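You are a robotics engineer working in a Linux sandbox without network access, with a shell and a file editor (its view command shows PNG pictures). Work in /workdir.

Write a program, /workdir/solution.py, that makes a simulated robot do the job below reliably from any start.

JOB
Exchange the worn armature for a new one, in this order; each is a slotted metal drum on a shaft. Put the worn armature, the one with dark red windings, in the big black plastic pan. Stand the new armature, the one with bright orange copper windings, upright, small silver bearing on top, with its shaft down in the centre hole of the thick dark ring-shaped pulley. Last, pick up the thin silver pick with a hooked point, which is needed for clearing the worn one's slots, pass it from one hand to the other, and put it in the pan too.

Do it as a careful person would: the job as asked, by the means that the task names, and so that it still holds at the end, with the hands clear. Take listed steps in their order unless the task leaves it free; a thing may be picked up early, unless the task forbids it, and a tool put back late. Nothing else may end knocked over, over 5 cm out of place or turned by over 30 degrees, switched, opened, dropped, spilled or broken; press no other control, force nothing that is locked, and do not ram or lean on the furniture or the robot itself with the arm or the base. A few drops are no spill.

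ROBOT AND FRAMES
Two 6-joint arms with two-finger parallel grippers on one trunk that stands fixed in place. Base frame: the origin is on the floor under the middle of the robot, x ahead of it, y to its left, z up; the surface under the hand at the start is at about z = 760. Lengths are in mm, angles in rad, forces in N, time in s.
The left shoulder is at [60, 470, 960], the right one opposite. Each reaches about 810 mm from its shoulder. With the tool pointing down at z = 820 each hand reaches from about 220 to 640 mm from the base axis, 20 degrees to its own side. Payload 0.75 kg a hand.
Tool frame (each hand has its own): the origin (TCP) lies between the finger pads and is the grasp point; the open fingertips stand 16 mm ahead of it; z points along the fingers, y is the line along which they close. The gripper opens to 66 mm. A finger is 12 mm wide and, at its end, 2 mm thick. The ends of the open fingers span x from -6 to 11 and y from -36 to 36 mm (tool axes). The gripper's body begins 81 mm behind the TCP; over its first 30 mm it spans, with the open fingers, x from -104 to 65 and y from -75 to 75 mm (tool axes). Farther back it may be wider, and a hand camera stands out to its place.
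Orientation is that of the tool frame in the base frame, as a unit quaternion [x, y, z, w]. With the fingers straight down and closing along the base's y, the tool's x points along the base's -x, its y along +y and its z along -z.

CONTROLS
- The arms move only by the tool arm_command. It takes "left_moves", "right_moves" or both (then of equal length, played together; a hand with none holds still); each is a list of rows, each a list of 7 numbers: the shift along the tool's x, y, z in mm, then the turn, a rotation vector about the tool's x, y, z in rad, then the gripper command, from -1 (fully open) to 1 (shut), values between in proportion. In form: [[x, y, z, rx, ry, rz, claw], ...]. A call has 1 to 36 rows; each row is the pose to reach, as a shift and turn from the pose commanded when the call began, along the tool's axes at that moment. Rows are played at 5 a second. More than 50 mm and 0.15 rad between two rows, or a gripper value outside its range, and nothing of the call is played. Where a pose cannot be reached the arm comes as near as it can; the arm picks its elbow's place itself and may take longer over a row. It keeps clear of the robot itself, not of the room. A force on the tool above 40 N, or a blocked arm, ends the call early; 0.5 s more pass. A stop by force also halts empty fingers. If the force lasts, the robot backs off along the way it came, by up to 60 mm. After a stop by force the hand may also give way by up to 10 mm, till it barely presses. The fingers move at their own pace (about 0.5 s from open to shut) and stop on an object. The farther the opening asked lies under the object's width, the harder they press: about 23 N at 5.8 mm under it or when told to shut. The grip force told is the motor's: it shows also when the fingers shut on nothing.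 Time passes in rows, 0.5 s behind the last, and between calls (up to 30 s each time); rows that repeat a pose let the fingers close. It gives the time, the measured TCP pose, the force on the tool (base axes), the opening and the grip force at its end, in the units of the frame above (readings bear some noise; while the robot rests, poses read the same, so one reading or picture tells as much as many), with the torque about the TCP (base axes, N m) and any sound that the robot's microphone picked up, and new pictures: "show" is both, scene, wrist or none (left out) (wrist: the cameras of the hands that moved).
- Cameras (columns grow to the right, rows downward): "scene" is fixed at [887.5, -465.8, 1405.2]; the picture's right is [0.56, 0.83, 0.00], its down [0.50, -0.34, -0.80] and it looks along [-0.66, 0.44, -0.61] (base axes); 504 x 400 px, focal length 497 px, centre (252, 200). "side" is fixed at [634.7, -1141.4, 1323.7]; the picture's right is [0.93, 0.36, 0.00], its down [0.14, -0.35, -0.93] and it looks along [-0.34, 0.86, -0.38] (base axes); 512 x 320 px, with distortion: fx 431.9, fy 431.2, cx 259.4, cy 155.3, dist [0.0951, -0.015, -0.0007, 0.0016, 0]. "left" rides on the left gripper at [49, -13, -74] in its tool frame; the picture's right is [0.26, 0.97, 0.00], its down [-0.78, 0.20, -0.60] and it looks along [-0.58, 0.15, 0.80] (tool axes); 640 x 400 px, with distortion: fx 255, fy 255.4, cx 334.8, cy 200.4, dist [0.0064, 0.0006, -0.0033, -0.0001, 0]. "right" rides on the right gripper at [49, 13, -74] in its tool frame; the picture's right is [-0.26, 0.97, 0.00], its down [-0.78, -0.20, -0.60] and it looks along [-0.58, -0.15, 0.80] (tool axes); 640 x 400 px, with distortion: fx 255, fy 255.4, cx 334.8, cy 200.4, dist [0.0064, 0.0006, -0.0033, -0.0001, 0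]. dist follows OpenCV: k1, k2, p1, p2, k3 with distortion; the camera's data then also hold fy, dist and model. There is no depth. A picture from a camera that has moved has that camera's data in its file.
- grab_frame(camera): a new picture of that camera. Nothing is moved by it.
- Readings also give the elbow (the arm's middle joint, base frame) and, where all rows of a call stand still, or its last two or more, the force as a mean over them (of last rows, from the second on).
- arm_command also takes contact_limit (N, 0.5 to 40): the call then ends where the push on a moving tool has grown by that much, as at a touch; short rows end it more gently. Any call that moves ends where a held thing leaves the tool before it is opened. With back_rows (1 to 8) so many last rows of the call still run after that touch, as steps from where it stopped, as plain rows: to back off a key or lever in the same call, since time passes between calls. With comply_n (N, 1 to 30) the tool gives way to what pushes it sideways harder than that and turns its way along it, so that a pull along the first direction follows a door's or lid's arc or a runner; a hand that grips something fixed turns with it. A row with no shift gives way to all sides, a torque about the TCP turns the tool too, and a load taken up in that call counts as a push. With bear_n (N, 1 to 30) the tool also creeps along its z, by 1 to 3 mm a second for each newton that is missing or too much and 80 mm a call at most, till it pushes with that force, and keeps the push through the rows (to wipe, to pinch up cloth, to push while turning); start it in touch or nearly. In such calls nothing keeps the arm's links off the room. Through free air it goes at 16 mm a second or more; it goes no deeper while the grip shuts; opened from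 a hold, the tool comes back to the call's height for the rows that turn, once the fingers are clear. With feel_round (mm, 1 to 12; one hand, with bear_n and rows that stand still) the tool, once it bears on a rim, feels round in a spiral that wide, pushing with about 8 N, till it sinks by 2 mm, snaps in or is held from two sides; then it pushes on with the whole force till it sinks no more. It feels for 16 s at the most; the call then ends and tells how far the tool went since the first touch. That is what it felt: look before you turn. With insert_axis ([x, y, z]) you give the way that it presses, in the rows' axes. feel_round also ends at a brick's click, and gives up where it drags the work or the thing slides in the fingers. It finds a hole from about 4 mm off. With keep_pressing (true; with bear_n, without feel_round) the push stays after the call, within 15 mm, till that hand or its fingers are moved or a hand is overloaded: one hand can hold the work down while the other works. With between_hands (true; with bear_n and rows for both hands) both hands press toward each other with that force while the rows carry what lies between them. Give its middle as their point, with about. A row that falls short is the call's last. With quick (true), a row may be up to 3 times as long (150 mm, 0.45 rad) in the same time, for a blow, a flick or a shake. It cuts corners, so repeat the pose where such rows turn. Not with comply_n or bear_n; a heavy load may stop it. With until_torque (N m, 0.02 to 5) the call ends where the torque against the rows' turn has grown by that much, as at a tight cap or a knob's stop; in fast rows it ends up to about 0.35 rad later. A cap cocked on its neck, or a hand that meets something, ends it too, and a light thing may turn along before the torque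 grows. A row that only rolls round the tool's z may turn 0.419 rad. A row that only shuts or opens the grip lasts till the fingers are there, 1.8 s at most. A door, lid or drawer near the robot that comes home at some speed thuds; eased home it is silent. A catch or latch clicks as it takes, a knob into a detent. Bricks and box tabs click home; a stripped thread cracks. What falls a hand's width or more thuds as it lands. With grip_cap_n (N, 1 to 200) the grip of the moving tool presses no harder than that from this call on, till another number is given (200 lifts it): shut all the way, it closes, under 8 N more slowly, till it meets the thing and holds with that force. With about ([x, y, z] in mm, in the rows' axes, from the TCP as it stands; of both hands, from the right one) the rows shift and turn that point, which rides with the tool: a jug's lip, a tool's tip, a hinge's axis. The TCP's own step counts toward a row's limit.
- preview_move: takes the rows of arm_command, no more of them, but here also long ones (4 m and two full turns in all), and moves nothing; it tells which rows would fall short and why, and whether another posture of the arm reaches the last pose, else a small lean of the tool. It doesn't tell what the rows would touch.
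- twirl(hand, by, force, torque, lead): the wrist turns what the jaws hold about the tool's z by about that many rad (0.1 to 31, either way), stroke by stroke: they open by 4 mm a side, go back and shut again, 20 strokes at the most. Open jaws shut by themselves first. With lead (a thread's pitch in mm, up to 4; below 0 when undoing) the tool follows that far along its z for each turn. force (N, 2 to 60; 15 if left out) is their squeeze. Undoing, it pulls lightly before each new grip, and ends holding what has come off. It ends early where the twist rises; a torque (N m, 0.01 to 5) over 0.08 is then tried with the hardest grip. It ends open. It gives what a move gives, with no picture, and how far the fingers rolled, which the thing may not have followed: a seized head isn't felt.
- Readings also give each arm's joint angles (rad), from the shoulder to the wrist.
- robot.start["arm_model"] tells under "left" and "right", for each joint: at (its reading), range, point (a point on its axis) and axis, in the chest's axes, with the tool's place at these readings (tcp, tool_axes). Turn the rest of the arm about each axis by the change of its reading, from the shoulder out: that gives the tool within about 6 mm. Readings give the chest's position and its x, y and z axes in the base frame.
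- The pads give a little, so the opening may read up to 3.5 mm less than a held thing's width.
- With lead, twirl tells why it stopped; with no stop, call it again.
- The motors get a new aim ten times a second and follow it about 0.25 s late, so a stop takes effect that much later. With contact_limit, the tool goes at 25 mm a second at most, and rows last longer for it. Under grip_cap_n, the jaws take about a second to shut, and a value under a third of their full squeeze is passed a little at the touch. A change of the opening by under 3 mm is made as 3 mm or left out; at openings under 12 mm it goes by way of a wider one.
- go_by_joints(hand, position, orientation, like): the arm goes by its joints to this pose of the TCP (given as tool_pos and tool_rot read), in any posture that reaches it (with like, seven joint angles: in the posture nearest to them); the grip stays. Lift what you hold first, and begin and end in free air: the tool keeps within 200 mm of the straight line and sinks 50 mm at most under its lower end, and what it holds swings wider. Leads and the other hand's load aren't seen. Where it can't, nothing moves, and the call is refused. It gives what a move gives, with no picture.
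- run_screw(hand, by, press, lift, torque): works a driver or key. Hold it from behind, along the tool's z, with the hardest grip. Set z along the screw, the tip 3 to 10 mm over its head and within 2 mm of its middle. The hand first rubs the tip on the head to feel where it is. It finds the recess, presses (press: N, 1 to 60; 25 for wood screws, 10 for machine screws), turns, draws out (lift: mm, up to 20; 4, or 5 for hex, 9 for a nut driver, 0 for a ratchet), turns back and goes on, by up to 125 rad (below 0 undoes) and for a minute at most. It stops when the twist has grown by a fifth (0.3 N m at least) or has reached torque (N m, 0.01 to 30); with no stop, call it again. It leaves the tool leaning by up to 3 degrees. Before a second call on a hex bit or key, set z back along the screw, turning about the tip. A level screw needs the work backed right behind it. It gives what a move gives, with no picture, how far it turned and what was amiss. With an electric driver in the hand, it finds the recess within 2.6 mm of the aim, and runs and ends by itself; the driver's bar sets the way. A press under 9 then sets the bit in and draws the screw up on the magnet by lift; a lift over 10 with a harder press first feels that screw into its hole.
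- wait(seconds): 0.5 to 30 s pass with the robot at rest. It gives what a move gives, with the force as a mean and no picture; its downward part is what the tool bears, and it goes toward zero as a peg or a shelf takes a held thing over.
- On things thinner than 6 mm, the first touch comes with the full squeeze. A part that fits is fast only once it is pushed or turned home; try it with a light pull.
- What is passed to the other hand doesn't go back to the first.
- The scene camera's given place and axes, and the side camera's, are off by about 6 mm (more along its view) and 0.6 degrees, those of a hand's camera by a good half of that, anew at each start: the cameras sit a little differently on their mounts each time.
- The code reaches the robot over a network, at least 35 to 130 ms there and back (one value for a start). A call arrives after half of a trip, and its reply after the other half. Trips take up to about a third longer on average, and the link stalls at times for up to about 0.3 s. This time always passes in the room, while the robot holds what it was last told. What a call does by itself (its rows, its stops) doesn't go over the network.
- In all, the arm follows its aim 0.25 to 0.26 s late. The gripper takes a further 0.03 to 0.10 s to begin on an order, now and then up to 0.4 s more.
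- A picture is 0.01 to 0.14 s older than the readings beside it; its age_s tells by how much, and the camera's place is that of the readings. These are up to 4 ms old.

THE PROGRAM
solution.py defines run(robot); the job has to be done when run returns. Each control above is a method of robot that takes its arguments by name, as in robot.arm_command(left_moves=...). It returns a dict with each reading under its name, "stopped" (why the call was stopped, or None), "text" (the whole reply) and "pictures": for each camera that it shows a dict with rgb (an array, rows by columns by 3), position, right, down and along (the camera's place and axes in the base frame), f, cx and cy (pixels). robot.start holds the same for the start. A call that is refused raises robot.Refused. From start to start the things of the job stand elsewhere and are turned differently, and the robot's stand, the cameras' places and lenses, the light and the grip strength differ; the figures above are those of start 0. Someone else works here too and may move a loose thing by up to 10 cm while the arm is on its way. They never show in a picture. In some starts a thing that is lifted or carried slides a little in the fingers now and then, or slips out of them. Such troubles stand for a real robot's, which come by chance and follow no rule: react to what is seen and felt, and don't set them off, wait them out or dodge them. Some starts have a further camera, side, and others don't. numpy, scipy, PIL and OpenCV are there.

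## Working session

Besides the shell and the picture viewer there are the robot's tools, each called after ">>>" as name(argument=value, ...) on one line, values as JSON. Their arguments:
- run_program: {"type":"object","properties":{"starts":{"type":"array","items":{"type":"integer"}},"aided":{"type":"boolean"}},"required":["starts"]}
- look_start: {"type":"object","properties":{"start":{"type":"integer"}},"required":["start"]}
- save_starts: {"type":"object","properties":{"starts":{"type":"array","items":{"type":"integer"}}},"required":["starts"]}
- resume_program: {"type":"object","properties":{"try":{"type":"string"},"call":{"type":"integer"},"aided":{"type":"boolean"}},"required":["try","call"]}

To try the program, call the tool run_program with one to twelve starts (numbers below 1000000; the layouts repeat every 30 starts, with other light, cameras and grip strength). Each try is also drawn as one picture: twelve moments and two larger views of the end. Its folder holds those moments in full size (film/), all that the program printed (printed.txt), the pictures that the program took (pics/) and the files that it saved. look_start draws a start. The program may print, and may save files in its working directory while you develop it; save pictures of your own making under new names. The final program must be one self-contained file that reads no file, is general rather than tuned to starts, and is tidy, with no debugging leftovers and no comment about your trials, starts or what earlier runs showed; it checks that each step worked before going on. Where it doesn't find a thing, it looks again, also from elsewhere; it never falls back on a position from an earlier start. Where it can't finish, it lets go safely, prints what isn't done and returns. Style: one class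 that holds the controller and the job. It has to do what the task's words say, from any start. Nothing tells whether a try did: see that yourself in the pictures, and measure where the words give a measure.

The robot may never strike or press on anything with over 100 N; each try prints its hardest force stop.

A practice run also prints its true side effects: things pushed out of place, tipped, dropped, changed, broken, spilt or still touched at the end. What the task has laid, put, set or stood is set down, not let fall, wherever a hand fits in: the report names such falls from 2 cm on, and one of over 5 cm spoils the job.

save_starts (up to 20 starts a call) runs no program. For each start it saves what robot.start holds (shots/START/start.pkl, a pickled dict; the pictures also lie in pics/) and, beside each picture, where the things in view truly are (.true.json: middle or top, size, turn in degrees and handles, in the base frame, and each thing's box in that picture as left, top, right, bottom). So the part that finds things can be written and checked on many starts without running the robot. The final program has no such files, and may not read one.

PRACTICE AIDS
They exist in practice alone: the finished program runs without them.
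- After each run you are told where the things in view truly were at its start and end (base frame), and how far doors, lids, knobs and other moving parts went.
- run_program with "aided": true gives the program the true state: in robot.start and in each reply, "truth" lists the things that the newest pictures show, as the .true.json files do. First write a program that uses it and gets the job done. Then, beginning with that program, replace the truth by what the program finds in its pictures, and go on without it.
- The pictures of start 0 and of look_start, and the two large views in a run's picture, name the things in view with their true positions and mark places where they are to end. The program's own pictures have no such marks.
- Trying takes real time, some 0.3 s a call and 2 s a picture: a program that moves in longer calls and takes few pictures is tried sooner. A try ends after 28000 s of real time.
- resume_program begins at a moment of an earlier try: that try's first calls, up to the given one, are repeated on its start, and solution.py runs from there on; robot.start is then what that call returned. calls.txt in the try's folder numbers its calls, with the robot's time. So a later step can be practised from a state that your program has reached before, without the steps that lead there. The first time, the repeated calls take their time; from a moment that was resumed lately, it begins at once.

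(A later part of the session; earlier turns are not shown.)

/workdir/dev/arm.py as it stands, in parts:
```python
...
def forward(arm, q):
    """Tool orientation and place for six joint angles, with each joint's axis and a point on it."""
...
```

View /workdir/view/a.png

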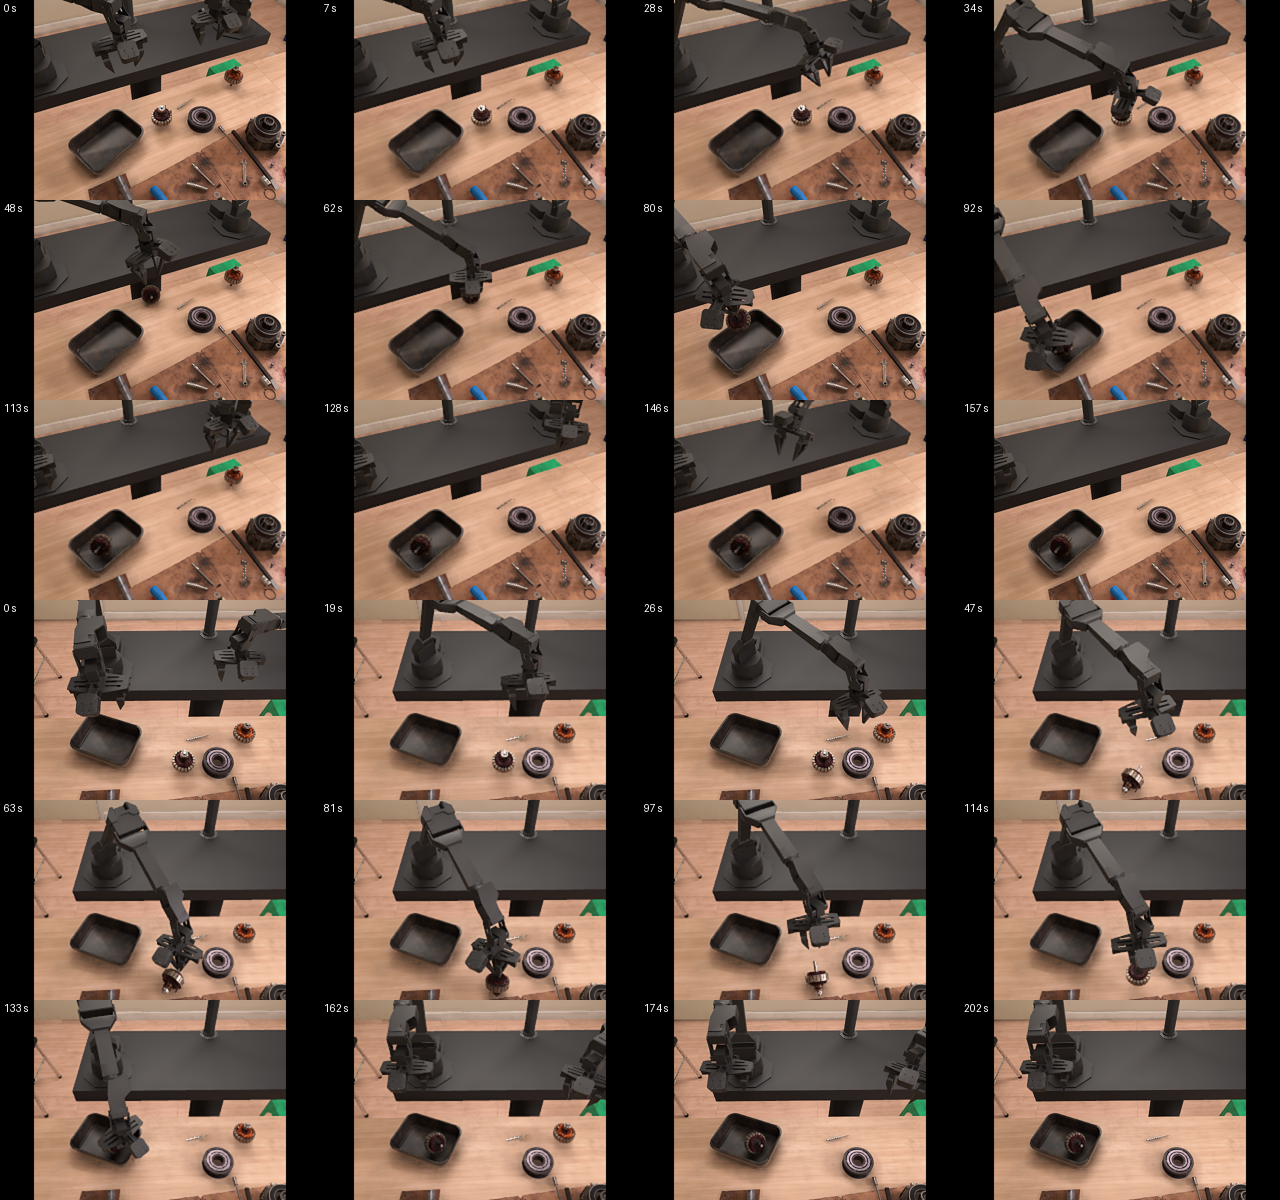

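```bash
cd /workdir/dev; cat > t25.py <<'E'
import glob, numpy as np
from arm import *
arm=SimpleNamespace(shoulder=np.array([60,470,960.]),links=np.array([306,300,200.]),held=None)
np.set_printoptions(precision=2,suppress=True,linewidth=160)
for run in sorted(glob.glob('../runs/014*'))[:4]:
  for side in ('left','right'):
    rows=[l.split() for l in open(run+'/lags.txt') if l.startswith(side)]
    for kind in ('full','pos','wrist'):
        A=[];b=[]
        for r in rows:
            if r[2]=='0' or r[1]!='None': continue
            v=np.array(r[3:],float); q,lag,F,T=v[:6],v[6:12]/1e3,v[12:15],v[15:18]
            R,p,ax,pt=forward(arm,q); Jt=np.c_[np.cross(ax,(p-pt)/1e3),ax]
            M=np.linalg.pinv(Jt,rcond=1e-3)[:3] if kind=='full' else np.linalg.pinv(Jt[:,:3]) if kind=='pos' else np.c_[np.linalg.inv(Jt[:3,:3]),np.zeros((3,3))]
            A.append(np.c_[M*lag,M[:,1:3],M[:,1:3]*Jt[1:3,2]]); b.append(F)
        A=np.vstack(A); b=np.hstack(b); x=np.linalg.lstsq(A,b,rcond=None)[0]
        print(run[8:],side,kind,'rms %.1f of %.1f'%((A@x-b).std(),b.std()),x)
E
python t25.py | head -15
```

```text
014_start14 left full rms 2.4 of 6.7 [ -47.98 -126.95 -183.39   -2.73  -11.92   26.28    3.77    0.5    11.39    0.78]
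014_start14 left pos rms 3.0 of 6.7 [ -99.9  -121.1  -527.13 -104.54 -457.77   -0.      1.17    0.41    2.87    2.91]
014_start14 left wrist rms 3.7 of 6.7 [ -47.82 -106.54 -220.08    0.     -0.      0.      2.49    0.7     7.68    1.98]
014_start14 right full rms 4.7 of 9.7 [  71.95 -143.43 -187.68 -505.45  175.96  -24.83    5.05    2.47   12.56    7.95]
014_start14 right pos rms 5.4 of 9.7 [ -48.77 -142.86 -653.09  -44.12 -547.4    -0.     -2.91   -0.71   -4.91    0.1 ]
014_start14 right wrist rms 6.3 of 9.7 [  10.35 -147.59 -182.04    0.     -0.      0.      2.69   -1.59    8.68   -4.11]
014_start17 left full rms 3.5 of 7.3 [ -28.81 -138.29 -167.48 -127.99   50.73   16.96    6.72   -1.12   17.32   -5.89]
014_start17 left pos rms 4.2 of 7.3 [ -78.89 -124.81 -530.12  -89.14 -416.55   -0.     -0.17   -4.77   -1.67  -17.31]
014_start17 left wrist rms 4.6 of 7.3 [  -9.61 -121.5  -164.49   -0.      0.      0.      3.64   -2.75    9.03  -12.46]
014_start17 right full rms 3.3 of 8.3 [-101.17 -158.4  -162.46  -37.51  127.37   60.4     3.4     1.91    8.17    5.62]
014_start17 right pos rms 4.3 of 8.3 [ -79.95 -135.38 -424.7  -117.59 -367.1    -0.     -0.5    -7.42    0.14  -23.09]
014_start17 right wrist rms 4.6 of 8.3 [  -2.73 -148.35 -186.83   -0.      0.      0.      1.23   -3.32    3.22  -10.77]
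014_start18 left full rms 3.9 of 7.1 [ -51.63 -126.09 -145.05 -456.34   55.26   37.09    2.32    1.42    6.08    3.93]
014_start18 left pos rms 4.1 of 7.1 [-150.86 -129.08 -538.37 -116.35 -401.56    0.     -1.37   -0.16   -3.81   -0.97]
014_start18 left wrist rms 4.6 of 7.1 [ -23.72 -116.22 -179.37    0.      0.      0.      2.6     1.75    7.03    5.58]
```

```bash
cd /workdir/dev; ls; wc -l vis.py det.py arm.py ctl.py job.py probe.py; cat build.sh; cat vis.py
```

```text
arm.py
base.py
build.sh
col.py
common.py
ctl.py
dbg.py
det.py
dig.py
dig2.py
e4.py
exp1.py
exp2.py
exp3.py
fing.py
fing2.py
fing3.py
fing4.py
fr.py
job.py
kin.py
old1
probe.py
sh.py
t1.py
t10.py
t11.py
t12.py
t13.py
t14.py
t15.py
t16.py
t17.py
t18.py
t19.py
t2.py
t20.py
t21.py
t22.py
t23.py
t24.py
t25.py
t3.py
t4.py
t5.py
t6.py
t7.py
t8.py
t9.py
v0.py
views.pkl
vis.py
x_draw.py
x_prev.py
x_topple.py
  237 vis.py
  141 det.py
   41 arm.py
  507 ctl.py
  428 job.py
   85 probe.py
 1439 total
#!/bin/bash
# usage: build.sh extra files...
cd /workdir/dev
cat vis.py det.py arm.py ctl.py "$@" | grep -v '^from \(vis\|det\|arm\|ctl\) import' > ../solution.py
python -m py_compile ../solution.py
from itertools import product
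from types import SimpleNamespace

import cv2
import numpy as np
from scipy.integrate import cumulative_trapezoid
from scipy.ndimage import gaussian_filter1d
from scipy.spatial.transform import Rotation

BENCH = 760.0
UP = np.array([0.0, 0.0, 1.0])


def unit(v):
    return np.asarray(v, float) / max(np.linalg.norm(v), 1e-9)


def rot(v):
    """Rotation matrix of a rotation vector."""
    return cv2.Rodrigues(np.array(v, float))[0]


def rotvec(R):
    return Rotation.from_matrix(R).as_rotvec()


def swing(a, b):
    """The smallest rotation that turns direction a into direction b."""
    n = np.cross(unit(a), unit(b))
    return rot(unit(n) * np.arctan2(np.linalg.norm(n), unit(a) @ unit(b)))


def ring(r, z):
    a = np.arange(40) * np.pi / 20
    return np.c_[r * np.cos(a), r * np.sin(a), np.full(40, z)]


def rounded(length, width, r, z):
    a = (np.arange(4)[:, None] + np.linspace(0, 1, 7)).ravel() * np.pi / 2
    corner = np.repeat([[1, 1], [-1, 1], [-1, -1], [1, -1]], 7, axis=0) * [length / 2 - r, width / 2 - r]
    return np.c_[corner + r * np.c_[np.cos(a), np.sin(a)], np.full(28, z)]


def turned(*steps):
    """A body of revolution as a stack of convex parts: (points, material)."""
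    return [(np.vstack([ring(r0, z0), ring(r1, z1)]), material) for z0, r0, z1, r1, material in steps]


def armature(winding):
    return turned((0, 4.7, 34, 4.7, 'shaft'), (34, 27.7, 44, 31, winding), (44, 38, 64, 38, 'metal'),
                  (64, 31.4, 72.5, 29.3, winding), (72.5, 20, 81, 14, winding), (81, 13, 91.5, 13, 'commutator'),
                  (95.5, 11, 103, 11, 'metal'), (103, 4.7, 110, 4.7, 'shaft'))


MODELS = {
    'worn': armature('wine'),
    'new': armature('copper'),
    'pulley': turned((0, 52, 35, 52, 'black'), (36, 40.3, 36, 40.3, 'plate'), (35, 22.5, 35, 22.5, 'seal'),
                     (35, 17.5, 35, 17.5, 'bore')),
    'pan': [(np.vstack([rounded(191, 131, 24, 0), rounded(220, 160, 30, 55), rounded(220, 160, 30, 58)]), 'black')],
}
PICK = [(points[:, [2, 0, 1]], part) for points, part in turned((-52, 1.5, -25.5, 1.5, 'shank'), (-25.5, 3.5, 25.5, 3.5, 'handle'))]
FINGER = np.array([[-2, 0, 16], [8.1, 0, 16], [-2, 2.05, 16], [7.8, 2.05, 16], [-21.7, 5.5, -38],
                   [22.1, 5.5, -38], [-21.7, 25.7, -38], [18.65, 25.7, -38]])
FINGER_ROOT = np.array([[x, y, z] for x in (-23, 23) for y in (4, 28) for z in (-38, -62)])


def fingers(gap, parts=(FINGER,)):
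    return [((part + [0, gap / 2 - 0.1, 0]) * [1, side, 1], 'black') for side in (1, -1) for part in parts]


def ramp(x, low, high):
    return np.clip((x - low) / (high - low), 0, 1)


def camera(picture):
    """An undistorted picture with its pinhole camera; free marks the pixels that may be used."""
    K = np.array([[picture['f'], 0, picture['cx'] - 0.5],
                  [0, picture.get('fy', picture['f']), picture['cy'] - 0.5], [0, 0, 1]])
    rgb = picture['rgb']
    if 'dist' in picture:
        maps = cv2.initUndistortRectifyMap(K, np.array(picture['dist'], float), None, K, rgb.shape[1::-1], cv2.CV_32FC1)
        rgb = cv2.remap(rgb, *maps, cv2.INTER_CUBIC, borderMode=cv2.BORDER_REPLICATE)
    u, _, vt = np.linalg.svd(np.array([picture['right'], picture['down'], picture['along']], float))
    cam = SimpleNamespace(K=K, R=u @ vt, p=np.array(picture['position'], float), rgb=rgb,
                          free=np.ones(rgb.shape[:2], np.uint8))
    smooth = cv2.GaussianBlur(rgb.astype(np.float32), (0, 0), 0.6)
    mix = np.float32([[1 / 3, 1, 0], [1 / 3, -1, 1], [1 / 3, 0, -1]])
    cam.level, cam.tone = smooth / 255 @ mix, np.log(smooth + 6) @ mix
    strip = sample(cam.tone, project(cam, level_grid([230, -520], [480, 520], 5, BENCH)), cv2.INTER_NEAREST)
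    warmth = strip[..., 1] + strip[..., 2]
    wood = (strip[..., 0] > 4.5) & (strip[..., 0] < 5.4) & (warmth > 0.25) & (warmth < 0.7)
    cam.tone -= np.median(strip[wood], axis=0) if wood.sum() > 100 else np.float32([5.1, 0.25, 0.2])
    light, red, yellow = cam.tone.transpose(2, 0, 1)
    cam.looks = {
        'copper': ramp(red, 0.15, 0.35) * ramp(yellow, 0.03, 0.15) * ramp(red - yellow / 2, 0.05, 0.15),
        'wine': ramp(red - yellow, 0.15, 0.3) * ramp(red, -0.05, 0.05) * ramp(yellow, 0.15, 0.05) * ramp(light, -0.6, -0.9),
        'black': ramp(light, -0.45, -0.8) * ramp(red, 0.2, 0.08),
        'plate': ramp(yellow, -0.1, -0.18) * ramp(red, 0.15, 0.05) * ramp(light, -1.5, -1.1) * ramp(light, 0.3, 0.1),
        'metal': ramp(light, -0.1, -0.4) * ramp(red, 0.35, 0.2),
        'bench': ramp(light, -0.6, -0.3) * ramp(red, 0.22, 0.1),
    }
    return cam


def level_grid(low, high, step, z):
    x, y = np.meshgrid(np.arange(low[0], high[0] + 0.01, step), np.arange(low[1], high[1] + 0.01, step))
    return np.dstack([x, y, np.full_like(x, z)])


def project(cam, points):
    q = (points - cam.p) @ (cam.K @ cam.R).T
    return q[..., :2] / np.maximum(q[..., 2:], 1.0)


def ray(cam, pixel):
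    return unit(cam.R.T @ np.linalg.solve(cam.K, [pixel[0], pixel[1], 1.0]))


def on_level(cam, pixel, z):
    d = ray(cam, pixel)
    return cam.p + d * (z - cam.p[2]) / min(d[2], -0.05)


def sample(image, pixels, method=cv2.INTER_LINEAR):
    pixels = np.float32(pixels)
    return cv2.remap(image, pixels[..., 0], pixels[..., 1], method)


def render(cam, model, R, p):
    """For each pixel, the number (from 1) of the model's part that shows there."""
    parts = np.zeros(cam.free.shape, np.uint8)
    height = (cam.p - p) @ R[:, 2]
    below = sum(points[:, 2].min() < height for points, _ in model)
    for i in [*range(len(model) - 1, below - 1, -1), *range(below)]:
        corners = np.clip(project(cam, model[i][0] @ R.T + p), -4000, 4000)
        cv2.fillConvexPoly(parts, cv2.convexHull(np.int32(corners * 16 + 0.5)), i + 1, cv2.LINE_8, 4)
    return parts


def blank(cam, model, R, p, margin=2):
    """Leave the pixels that a model covers out of use."""
    cam.free[cv2.dilate(render(cam, model, R, p), np.ones((2 * margin + 1,) * 2)) > 0] = 0


def edges(cam, model, R, p, reach, skip=()):
    """Visible outline points of a model: place, normal, offset of the nearest edge (px), weight, part."""
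    parts, rows = render(cam, model, R, p), [np.zeros((0, 8))]
    materials = np.array([''] + [material for _, material in model])
    steps = np.arange(-np.ceil(reach) - 2, np.ceil(reach) + 2.1, 0.5)
    for i, (points, material) in enumerate(model):
        world = points @ R.T + p
        hull = world[cv2.convexHull(np.float32(project(cam, world)), returnPoints=False).ravel()]
        hull = np.vstack([hull, hull[:1]])
        depth = (hull - cam.p) @ cam.R[2]
        if material in skip or len(hull) < 4 or depth.min() < 10:
            continue
        sides = np.diff(project(cam, hull), axis=0)
        lengths = np.linalg.norm(sides, axis=1) + 1e-9
        run = np.r_[0, np.cumsum(lengths)]
        count = int(np.clip(run[-1] / 2.5, 16, 300))
        at = (np.arange(count) + 0.5) * run[-1] / count
        j = np.searchsorted(run, at) - 1
        share = (at - run[j]) / lengths[j]
        share = share / depth[j + 1] / (share / depth[j + 1] + (1 - share) / depth[j])
        place = hull[j] + (hull[j + 1] - hull[j]) * share[:, None]
        pixel, tangent = project(cam, place)[:, None], (sides[j] / lengths[j, None])[:, None]
        normal = tangent[..., ::-1] * [1, -1]
        line = pixel + normal * steps[:, None]
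        inner, outer = sample(parts, pixel + normal * [[-1.2], [1.2]], cv2.INTER_NEAREST).T
        shown = (inner == i + 1) & (materials[outer] != material) & sample(cam.free, line, cv2.INTER_NEAREST).all(axis=1)
        if shown.sum() < 3:
            continue
        strip = sum(sample(cam.level, line + tangent * shift) for shift in (-0.8, 0, 0.8)) / 3
        rise = (strip[:, 4:] - strip[:, :-4]) * [1, 1.5, 1.5] * shown[:, None, None]
        rise = gaussian_filter1d(rise, 1.6, axis=0, mode='wrap')
        rise = np.linalg.norm(rise, axis=2) / np.maximum(gaussian_filter1d(shown * 1.0, 1.6, mode='wrap'), 0.3)[:, None]
        peaks = (rise[:, 1:-1] >= rise[:, 2:]) & (rise[:, 1:-1] > rise[:, :-2])
        worth = peaks * np.sqrt(rise[:, 1:-1]) * np.exp(-0.75 * (steps[3:-3] / reach) ** 2)
        k, n = worth.argmax(axis=1) + 1, np.arange(count)
        before, peak, after = rise[n, k - 1], rise[n, k], rise[n, k + 1]
        offset = steps[k + 2] + np.clip(0.25 * (before - after) / np.minimum(before - 2 * peak + after, -1e-6), -0.5, 0.5)
        weight = np.clip(peak / (strip[n, k + 2, 0] + 0.15) / 0.2, 0, 1) * peaks.any(axis=1)
        rows.append(np.c_[place, normal[:, 0], offset, weight * min(1, run[-1] / count / 2.5), np.full(count, i)][shown])
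    return np.vstack(rows)


def edge_jacobian(cam, found, centre):
    """Pixels that each outline point moves along its normal per shift (mm) and turn about centre (rad)."""
    M = cam.K @ cam.R
    q, normal = (found[:, :3] - cam.p) @ M.T, found[:, 3:5]
    shift = (normal @ M[:2] - (normal * q[:, :2]).sum(axis=1)[:, None] / q[:, 2:] * M[2]) / q[:, 2:]
    return np.c_[shift, np.cross(found[:, :3] - centre, shift)]


def fit(cam, model, R, p, spread, reaches=(6, 4, 3, 2, 2, 1.5), skip=(), keep=None):
    """Move a model onto the picture's edges; spread is how far its shift and turn are known already."""
    prior, total = np.diag(1 / np.square(spread)), np.zeros(6)
    middle = np.vstack([points for points, _ in model]).mean(axis=0)
    support, info, found = 0.0, prior, np.zeros((0, 8))
    for reach in reaches:
        found = edges(cam, model, R, p, reach, skip)
        if keep:
            found = found[keep((found[:, :3] - p) @ R)]
        if len(found) < 12:
            return SimpleNamespace(R=R, p=p, support=0.0, info=prior, found=found)
        centre = R @ middle + p
        J, weight = edge_jacobian(cam, found, centre), found[:, 6]
        for _ in range(4):
            info = (J.T * weight) @ J / 4
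            step = np.linalg.solve(info + prior, (J.T * weight) @ found[:, 5] / 4 - prior @ total)
            weight = found[:, 6] / (1 + np.square((found[:, 5] - J @ step) / (0.3 + reach / 4)))
        total += step
        R = rot(step[3:]) @ R
        p, support = centre + step[:3] - R @ middle, weight.mean()
    return SimpleNamespace(R=R, p=p, support=support, info=info, found=found)


def evidence(found, chance=0.22):
    """How many of a fit's outline points lie on edges, beyond those that would by chance."""
    return (found.support - chance) * len(found.found)


def mount_error(cam, gap):
    """Where a camera, given in its tool frame, truly sees the fingers."""
    model = fingers(gap)

    def keep(points):
        return points[:, 2] > np.where(points[:, 0] < 0, -34, -10)

    outline = edges(cam, model, np.eye(3), np.zeros(3), 1)
    outline = outline[keep(outline)][::3]
    shifts = np.mgrid[-18:18.1:1.5, -12:12.1:1.2, -18:18.1:1.5].reshape(3, -1).T
    pixels, bright = project(cam, outline[:, :3] + shifts[:, None]), cv2.GaussianBlur(cam.level[..., 0], (0, 0), 1.2)
    contrast = sample(bright, pixels + 2.5 * outline[:, 3:5]) - sample(bright, pixels - 2.5 * outline[:, 3:5])
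    shift = shifts[np.clip(contrast, -0.1, 0.25).mean(axis=1).argmax()]
    return fit(cam, model, np.eye(3), shift, [20, 20, 20, 0.006, 0.006, 0.006], (4, 3, 2, 1.5, 1.5), keep=keep)
```

```bash
cd /workdir/dev; cat det.py arm.py
```

```text
from vis import *

SIGNS = {'worn': ('wine', 55, 30), 'new': ('copper', 55, 30), 'pulley': ('plate', 36, 42), 'pan': ('black', 35, 85)}
LYING = (0.92, np.pi / 2, 2.18)
FIXED_SPREAD = (15, 15, 2, 0.01, 0.01, 0.1)


def points_of(model):
    return np.vstack([points for points, _ in model])


def resting(name, place, floor):
    """The poses in which a thing can rest on a level floor with its middle over a place."""
    turns = [np.eye(3)]
    if name == 'pan':
        turns = [rot(UP * yaw) for yaw in np.arange(20) * np.pi / 20]
    elif name != 'pulley':
        turns += [rot(UP * yaw) @ rot([0, tilt, 0]) for tilt in LYING for yaw in np.arange(24) * np.pi / 12]
    points = points_of(MODELS[name])
    return [(R, np.r_[place[:2] - 55 * R[:2, 2], floor - (points @ R[2]).min()]) for R in turns]


def match(cam, name, poses, slack):
    """Colour agreement (0 to 1) and pose of the best few poses, each shifted across the view by up to slack."""
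    model, (sign, _, radius) = MODELS[name], SIGNS[name]
    middle = points_of(model).mean(axis=0)
    centre = np.mean([R @ middle + p for R, p in poses], axis=0)
    scale, distance = (30 + radius) / 32, np.linalg.norm(centre - cam.p)
    pad, f = int(slack / scale), distance / scale
    aimed = SimpleNamespace(K=np.array([[f, 0, 48], [0, f, 48], [0, 0, 1]]), p=cam.p, free=np.ones((96, 96)),
                            R=cam.R @ swing(cam.R[2], centre - cam.p).T)
    u, v = np.meshgrid(*[np.arange(-48 - pad, 48 + pad)] * 2)
    sight = np.dstack([u * scale, v * scale, np.full(u.shape, distance)]) @ aimed.R
    pixels = project(cam, cam.p + sight)
    kinds = [sign, 'black' if name == 'pulley' else 'metal', 'bench']
    seen = np.dstack([sample((2 * cam.looks[kind] - 1) * cam.free, pixels) for kind in kinds])
    if name == 'pan':
        seen[cam.p[0] + sight[..., 0] * (BENCH + 58 - cam.p[2]) / np.minimum(sight[..., 2], -1) < 175] = 0
    results = []
    for R, p in poses:
        parts = render(aimed, model, R, p)
        wanted = np.float32([[0, 0, 0]] + [[m == kinds[0], 0.6 * (m == kinds[1]), 0] for _, m in model])[parts]
        wanted[..., 2] = 0.3 * ((cv2.dilate(parts, np.ones((7, 7))) > 0) & (parts == 0))
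        _, score, _, (x, y) = cv2.minMaxLoc(cv2.matchTemplate(seen, wanted, cv2.TM_CCORR))
        results.append((score, score / max(wanted.sum(), 1), R, p + np.array([x - pad, y - pad, 0]) * scale @ aimed.R))
    return [result[1:] for result in sorted(results, key=lambda result: -result[0])]


def seeds(cam, name):
    """Places on the bench that show a patch of the thing's colour and size."""
    sign, height, radius = SIGNS[name]
    grid = level_grid([222, -720], [720, 720], 6, BENCH + height)
    view = sample(cam.looks[sign] * cam.free, project(cam, grid))
    patch = cv2.GaussianBlur(view, (0, 0), radius / 12) - cv2.GaussianBlur(view, (0, 0), radius / 4)
    peaks = (patch == cv2.dilate(patch, np.ones((13, 13)))) & (patch > 0.08)
    return grid[peaks][np.argsort(-patch[peaks])][:3]


def best_of(*fits):
    return max(filter(None, fits), key=lambda found: found.worth, default=None)


def refine(cam, name, poses, slack, spread, needed=0.4):
    """The best fit that starts from one of these poses, or None."""
    best = None
    for colour, R, p in match(cam, name, poses, slack)[:3]:
        if colour > 0.15:
            found = fit(cam, MODELS[name], R, p, spread, (5, 3, 2, 2, 1.5))
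            found.worth = found.support + colour / 2
            if found.support > needed and (best is None or found.worth > best.worth):
                best = found
    return best


def find(cam, name, spread, floor=BENCH):
    """The thing at rest as this picture shows it, or None."""
    results, points = [], points_of(MODELS[name])
    for seed in seeds(cam, name):
        colour, R, p = match(cam, name, resting(name, seed, floor), 40)[0]
        if colour > 0.1:
            height = floor - (points @ R[2]).min() + 55 * R[2, 2]
            place = on_level(cam, project(cam, p + 55 * R[:, 2]), height)
            results.append(refine(cam, name, resting(name, place, floor), 12, spread))
    return best_of(*results)


def right_way_round(cam, name, found, spread):
    """An armature's drum fits either way; its thin ends decide."""
    def ends(option):
        *_, offset, weight, _ = option.found[np.isin(option.found[:, 7], (0, 5, 6, 7))].T
        return (weight / (1 + np.square(offset / 0.7)) - 0.3).sum()

    twin = fit(cam, MODELS[name], found.R @ rot([0, np.pi, 0]), found.p + 108 * found.R[:, 2], spread)
    return twin if twin.support > 0.4 and ends(twin) > ends(found) + 4 else found


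def oddness(cam, pixels, step):
    """How much each of a grid's pixels differs from its surroundings in the way that bare steel does."""
    tone = sample(np.dstack([cam.tone[..., 0] * 50, (cam.tone[..., 1] + cam.tone[..., 2]) * 150]) + 160, pixels)
    size = int(13 / step) * 2 + 1
    light, warmth = (t - cv2.medianBlur(np.uint8(np.clip(t, 0, 255)), size) for t in tone.transpose(2, 0, 1))
    return np.clip(ramp(np.abs(light), 4, 16) + ramp(-warmth, 4, 16), 0, 1)


def trace_pick(cam, low, high, z, ground, step, yaws, shown=1.0):
    """Score and pose (middle of the handle, x away from the hook) of the likeliest pick in a level area."""
    grid = level_grid(np.subtract(low, 76), np.add(high, 76), step, z)
    pixels, half, best = project(cam, grid), int(76 / step), (-9.0, None)
    odd, free = oddness(cam, pixels, step), np.float32(sample(cam.free, pixels, cv2.INTER_NEAREST))
    steel = np.float32(odd * free)
    clutter = np.float32(np.where(free, np.maximum(odd, 0.7 - sample(cam.looks[ground], pixels)), 0.25))
    u, v = np.meshgrid(*[np.arange(-half, half + 1) * step] * 2)

    def mean(image, weights):
        return cv2.matchTemplate(image, np.float32(weights / weights.sum()), cv2.TM_CCORR)

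    for yaw in yaws:
        x, y = u * np.cos(yaw) + v * np.sin(yaw), v * np.cos(yaw) - u * np.sin(yaw)
        radius = np.where(x > -25.5, 3.5, 1.7)
        body = ramp(np.abs(x + 15.2), 41.2, 40.2) * ramp(np.abs(y) - radius, 1, -1) / np.sqrt(radius)
        sides = [mean(clutter, (np.abs(side * y - radius - 4.2) < 3) & (np.abs(x + 13) < 39)) for side in (1, -1)]
        ends = (np.abs(y) < 4) & ((np.abs(x - 32) < 5) | (np.abs(x + 70) < 5))
        scores = mean(steel, body) / np.maximum(mean(free, body), shown) - 0.9 * np.maximum(*sides) - 0.6 * mean(clutter, ends)
        _, score, _, (i, j) = cv2.minMaxLoc(scores)
        if score > best[0]:
            best = score, (rot(UP * yaw), grid[j + half, i + half])
    return best


def find_pick(cam, low, high, z=BENCH + 3.5, ground='bench'):
    """Score and pose of the pick lying in an area."""
    _, (R, p) = trace_pick(cam, low, high, z, ground, 1.6, np.arange(60) * np.pi / 30)
    yaws = np.arctan2(R[1, 0], R[0, 0]) + np.add.outer([0, np.pi], np.arange(-0.075, 0.08, 0.025)).ravel()
    middle = p[:2] - 15 * R[:2, 0]
    return trace_pick(cam, middle - 28, middle + 28, z, ground, 0.7, yaws)


def follow_pick(cam, pose, z=BENCH + 3.5, ground='bench'):
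    """Score and pose of the pick close to where it was seen last."""
    (R, p), turns = pose, np.arange(-0.2, 0.21, 0.025)
    return trace_pick(cam, p[:2] - 20, p[:2] + 20, z, ground, 0.7, np.arctan2(R[1, 0], R[0, 0]) + turns, 0.65)
from det import *

ARMATURES = ('worn', 'new')
DOWN = np.diag([-1.0, 1.0, -1.0])
SIDEWAYS = np.array([0.0, 1.0, 0.0])
JOINT_AXES = np.array([UP, SIDEWAYS, SIDEWAYS, UP, SIDEWAYS, UP])
JOINT_LOW = np.array([-2.9, -1.5, 0.45, -2.8, 0.3, -2.8])
JOINT_HIGH = np.array([2.9, 1.36, 2.7, 2.8, 2.05, 2.8])
JOINT_ERROR = np.radians([1.5, 0.7, 0.7, 3.0, 1.5, 3.0])
# What a joint stays behind its aim (rad) after moving back and forward, and the part of it that grows with the lever (mm).
LAG = np.array([[-1, 14, -8, -1, -4, -1], [1, 19, 5, 1, 3, 1]]) * 1e-3
OWN_SAG = np.array([[0, 8.4, 0, 0, 0, 0], [0, 2, 0, 0, 0, 0]]) * 1e-5
LOAD_SAG = np.array([[0, 2.8, 1.5, 3, 2, 0], [0, 1.2, 1, 3, 2, 0]]) * 1e-5


def forward(arm, q):
    """Tool orientation and place for six joint angles, with each joint's axis and a point on it."""
    R, p, axes, points = np.eye(3), arm.shoulder, [], []
    for axis, angle, length in zip(JOINT_AXES, q, (0, arm.links[0], 0, arm.links[1], 0, arm.links[2])):
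        axes.append(R @ axis)
        points.append(p)
        R = R @ rot(axis * angle)
        p = p + R[:, 2] * length
    return R, p, np.array(axes), np.array(points)


def inverse(arm, R, p, straightest=0.1):
    """Joint angles for a tool pose, elbow up; out of reach, the arm is stretched towards it."""
    (upper, fore, hand), wrist = arm.links, p - R[:, 2] * arm.links[2] - arm.shoulder
    bend = np.arccos(np.clip((wrist @ wrist - upper ** 2 - fore ** 2) / (2 * upper * fore), -1, np.cos(straightest)))
    waist = np.arctan2(wrist[1], wrist[0])
    lift = np.arctan2(np.hypot(*wrist[:2]), wrist[2]) - np.arctan2(fore * np.sin(bend), upper + fore * np.cos(bend))
    W = (rot(UP * waist) @ rot(SIDEWAYS * (lift + bend))).T @ R
    return np.array([waist, lift, bend, np.arctan2(W[1, 2], W[0, 2]), np.arccos(np.clip(W[2, 2], -1, 1)),
                     np.arctan2(W[2, 1], -W[2, 0])])


def friction(arm, q):
    """The lags of the joints after moving back and after moving forward."""
    _, p, axes, points = forward(arm, q)
    return LAG + (OWN_SAG + LOAD_SAG * (arm.held in ARMATURES)) * np.cross(axes, p - points)[:, 2]
```

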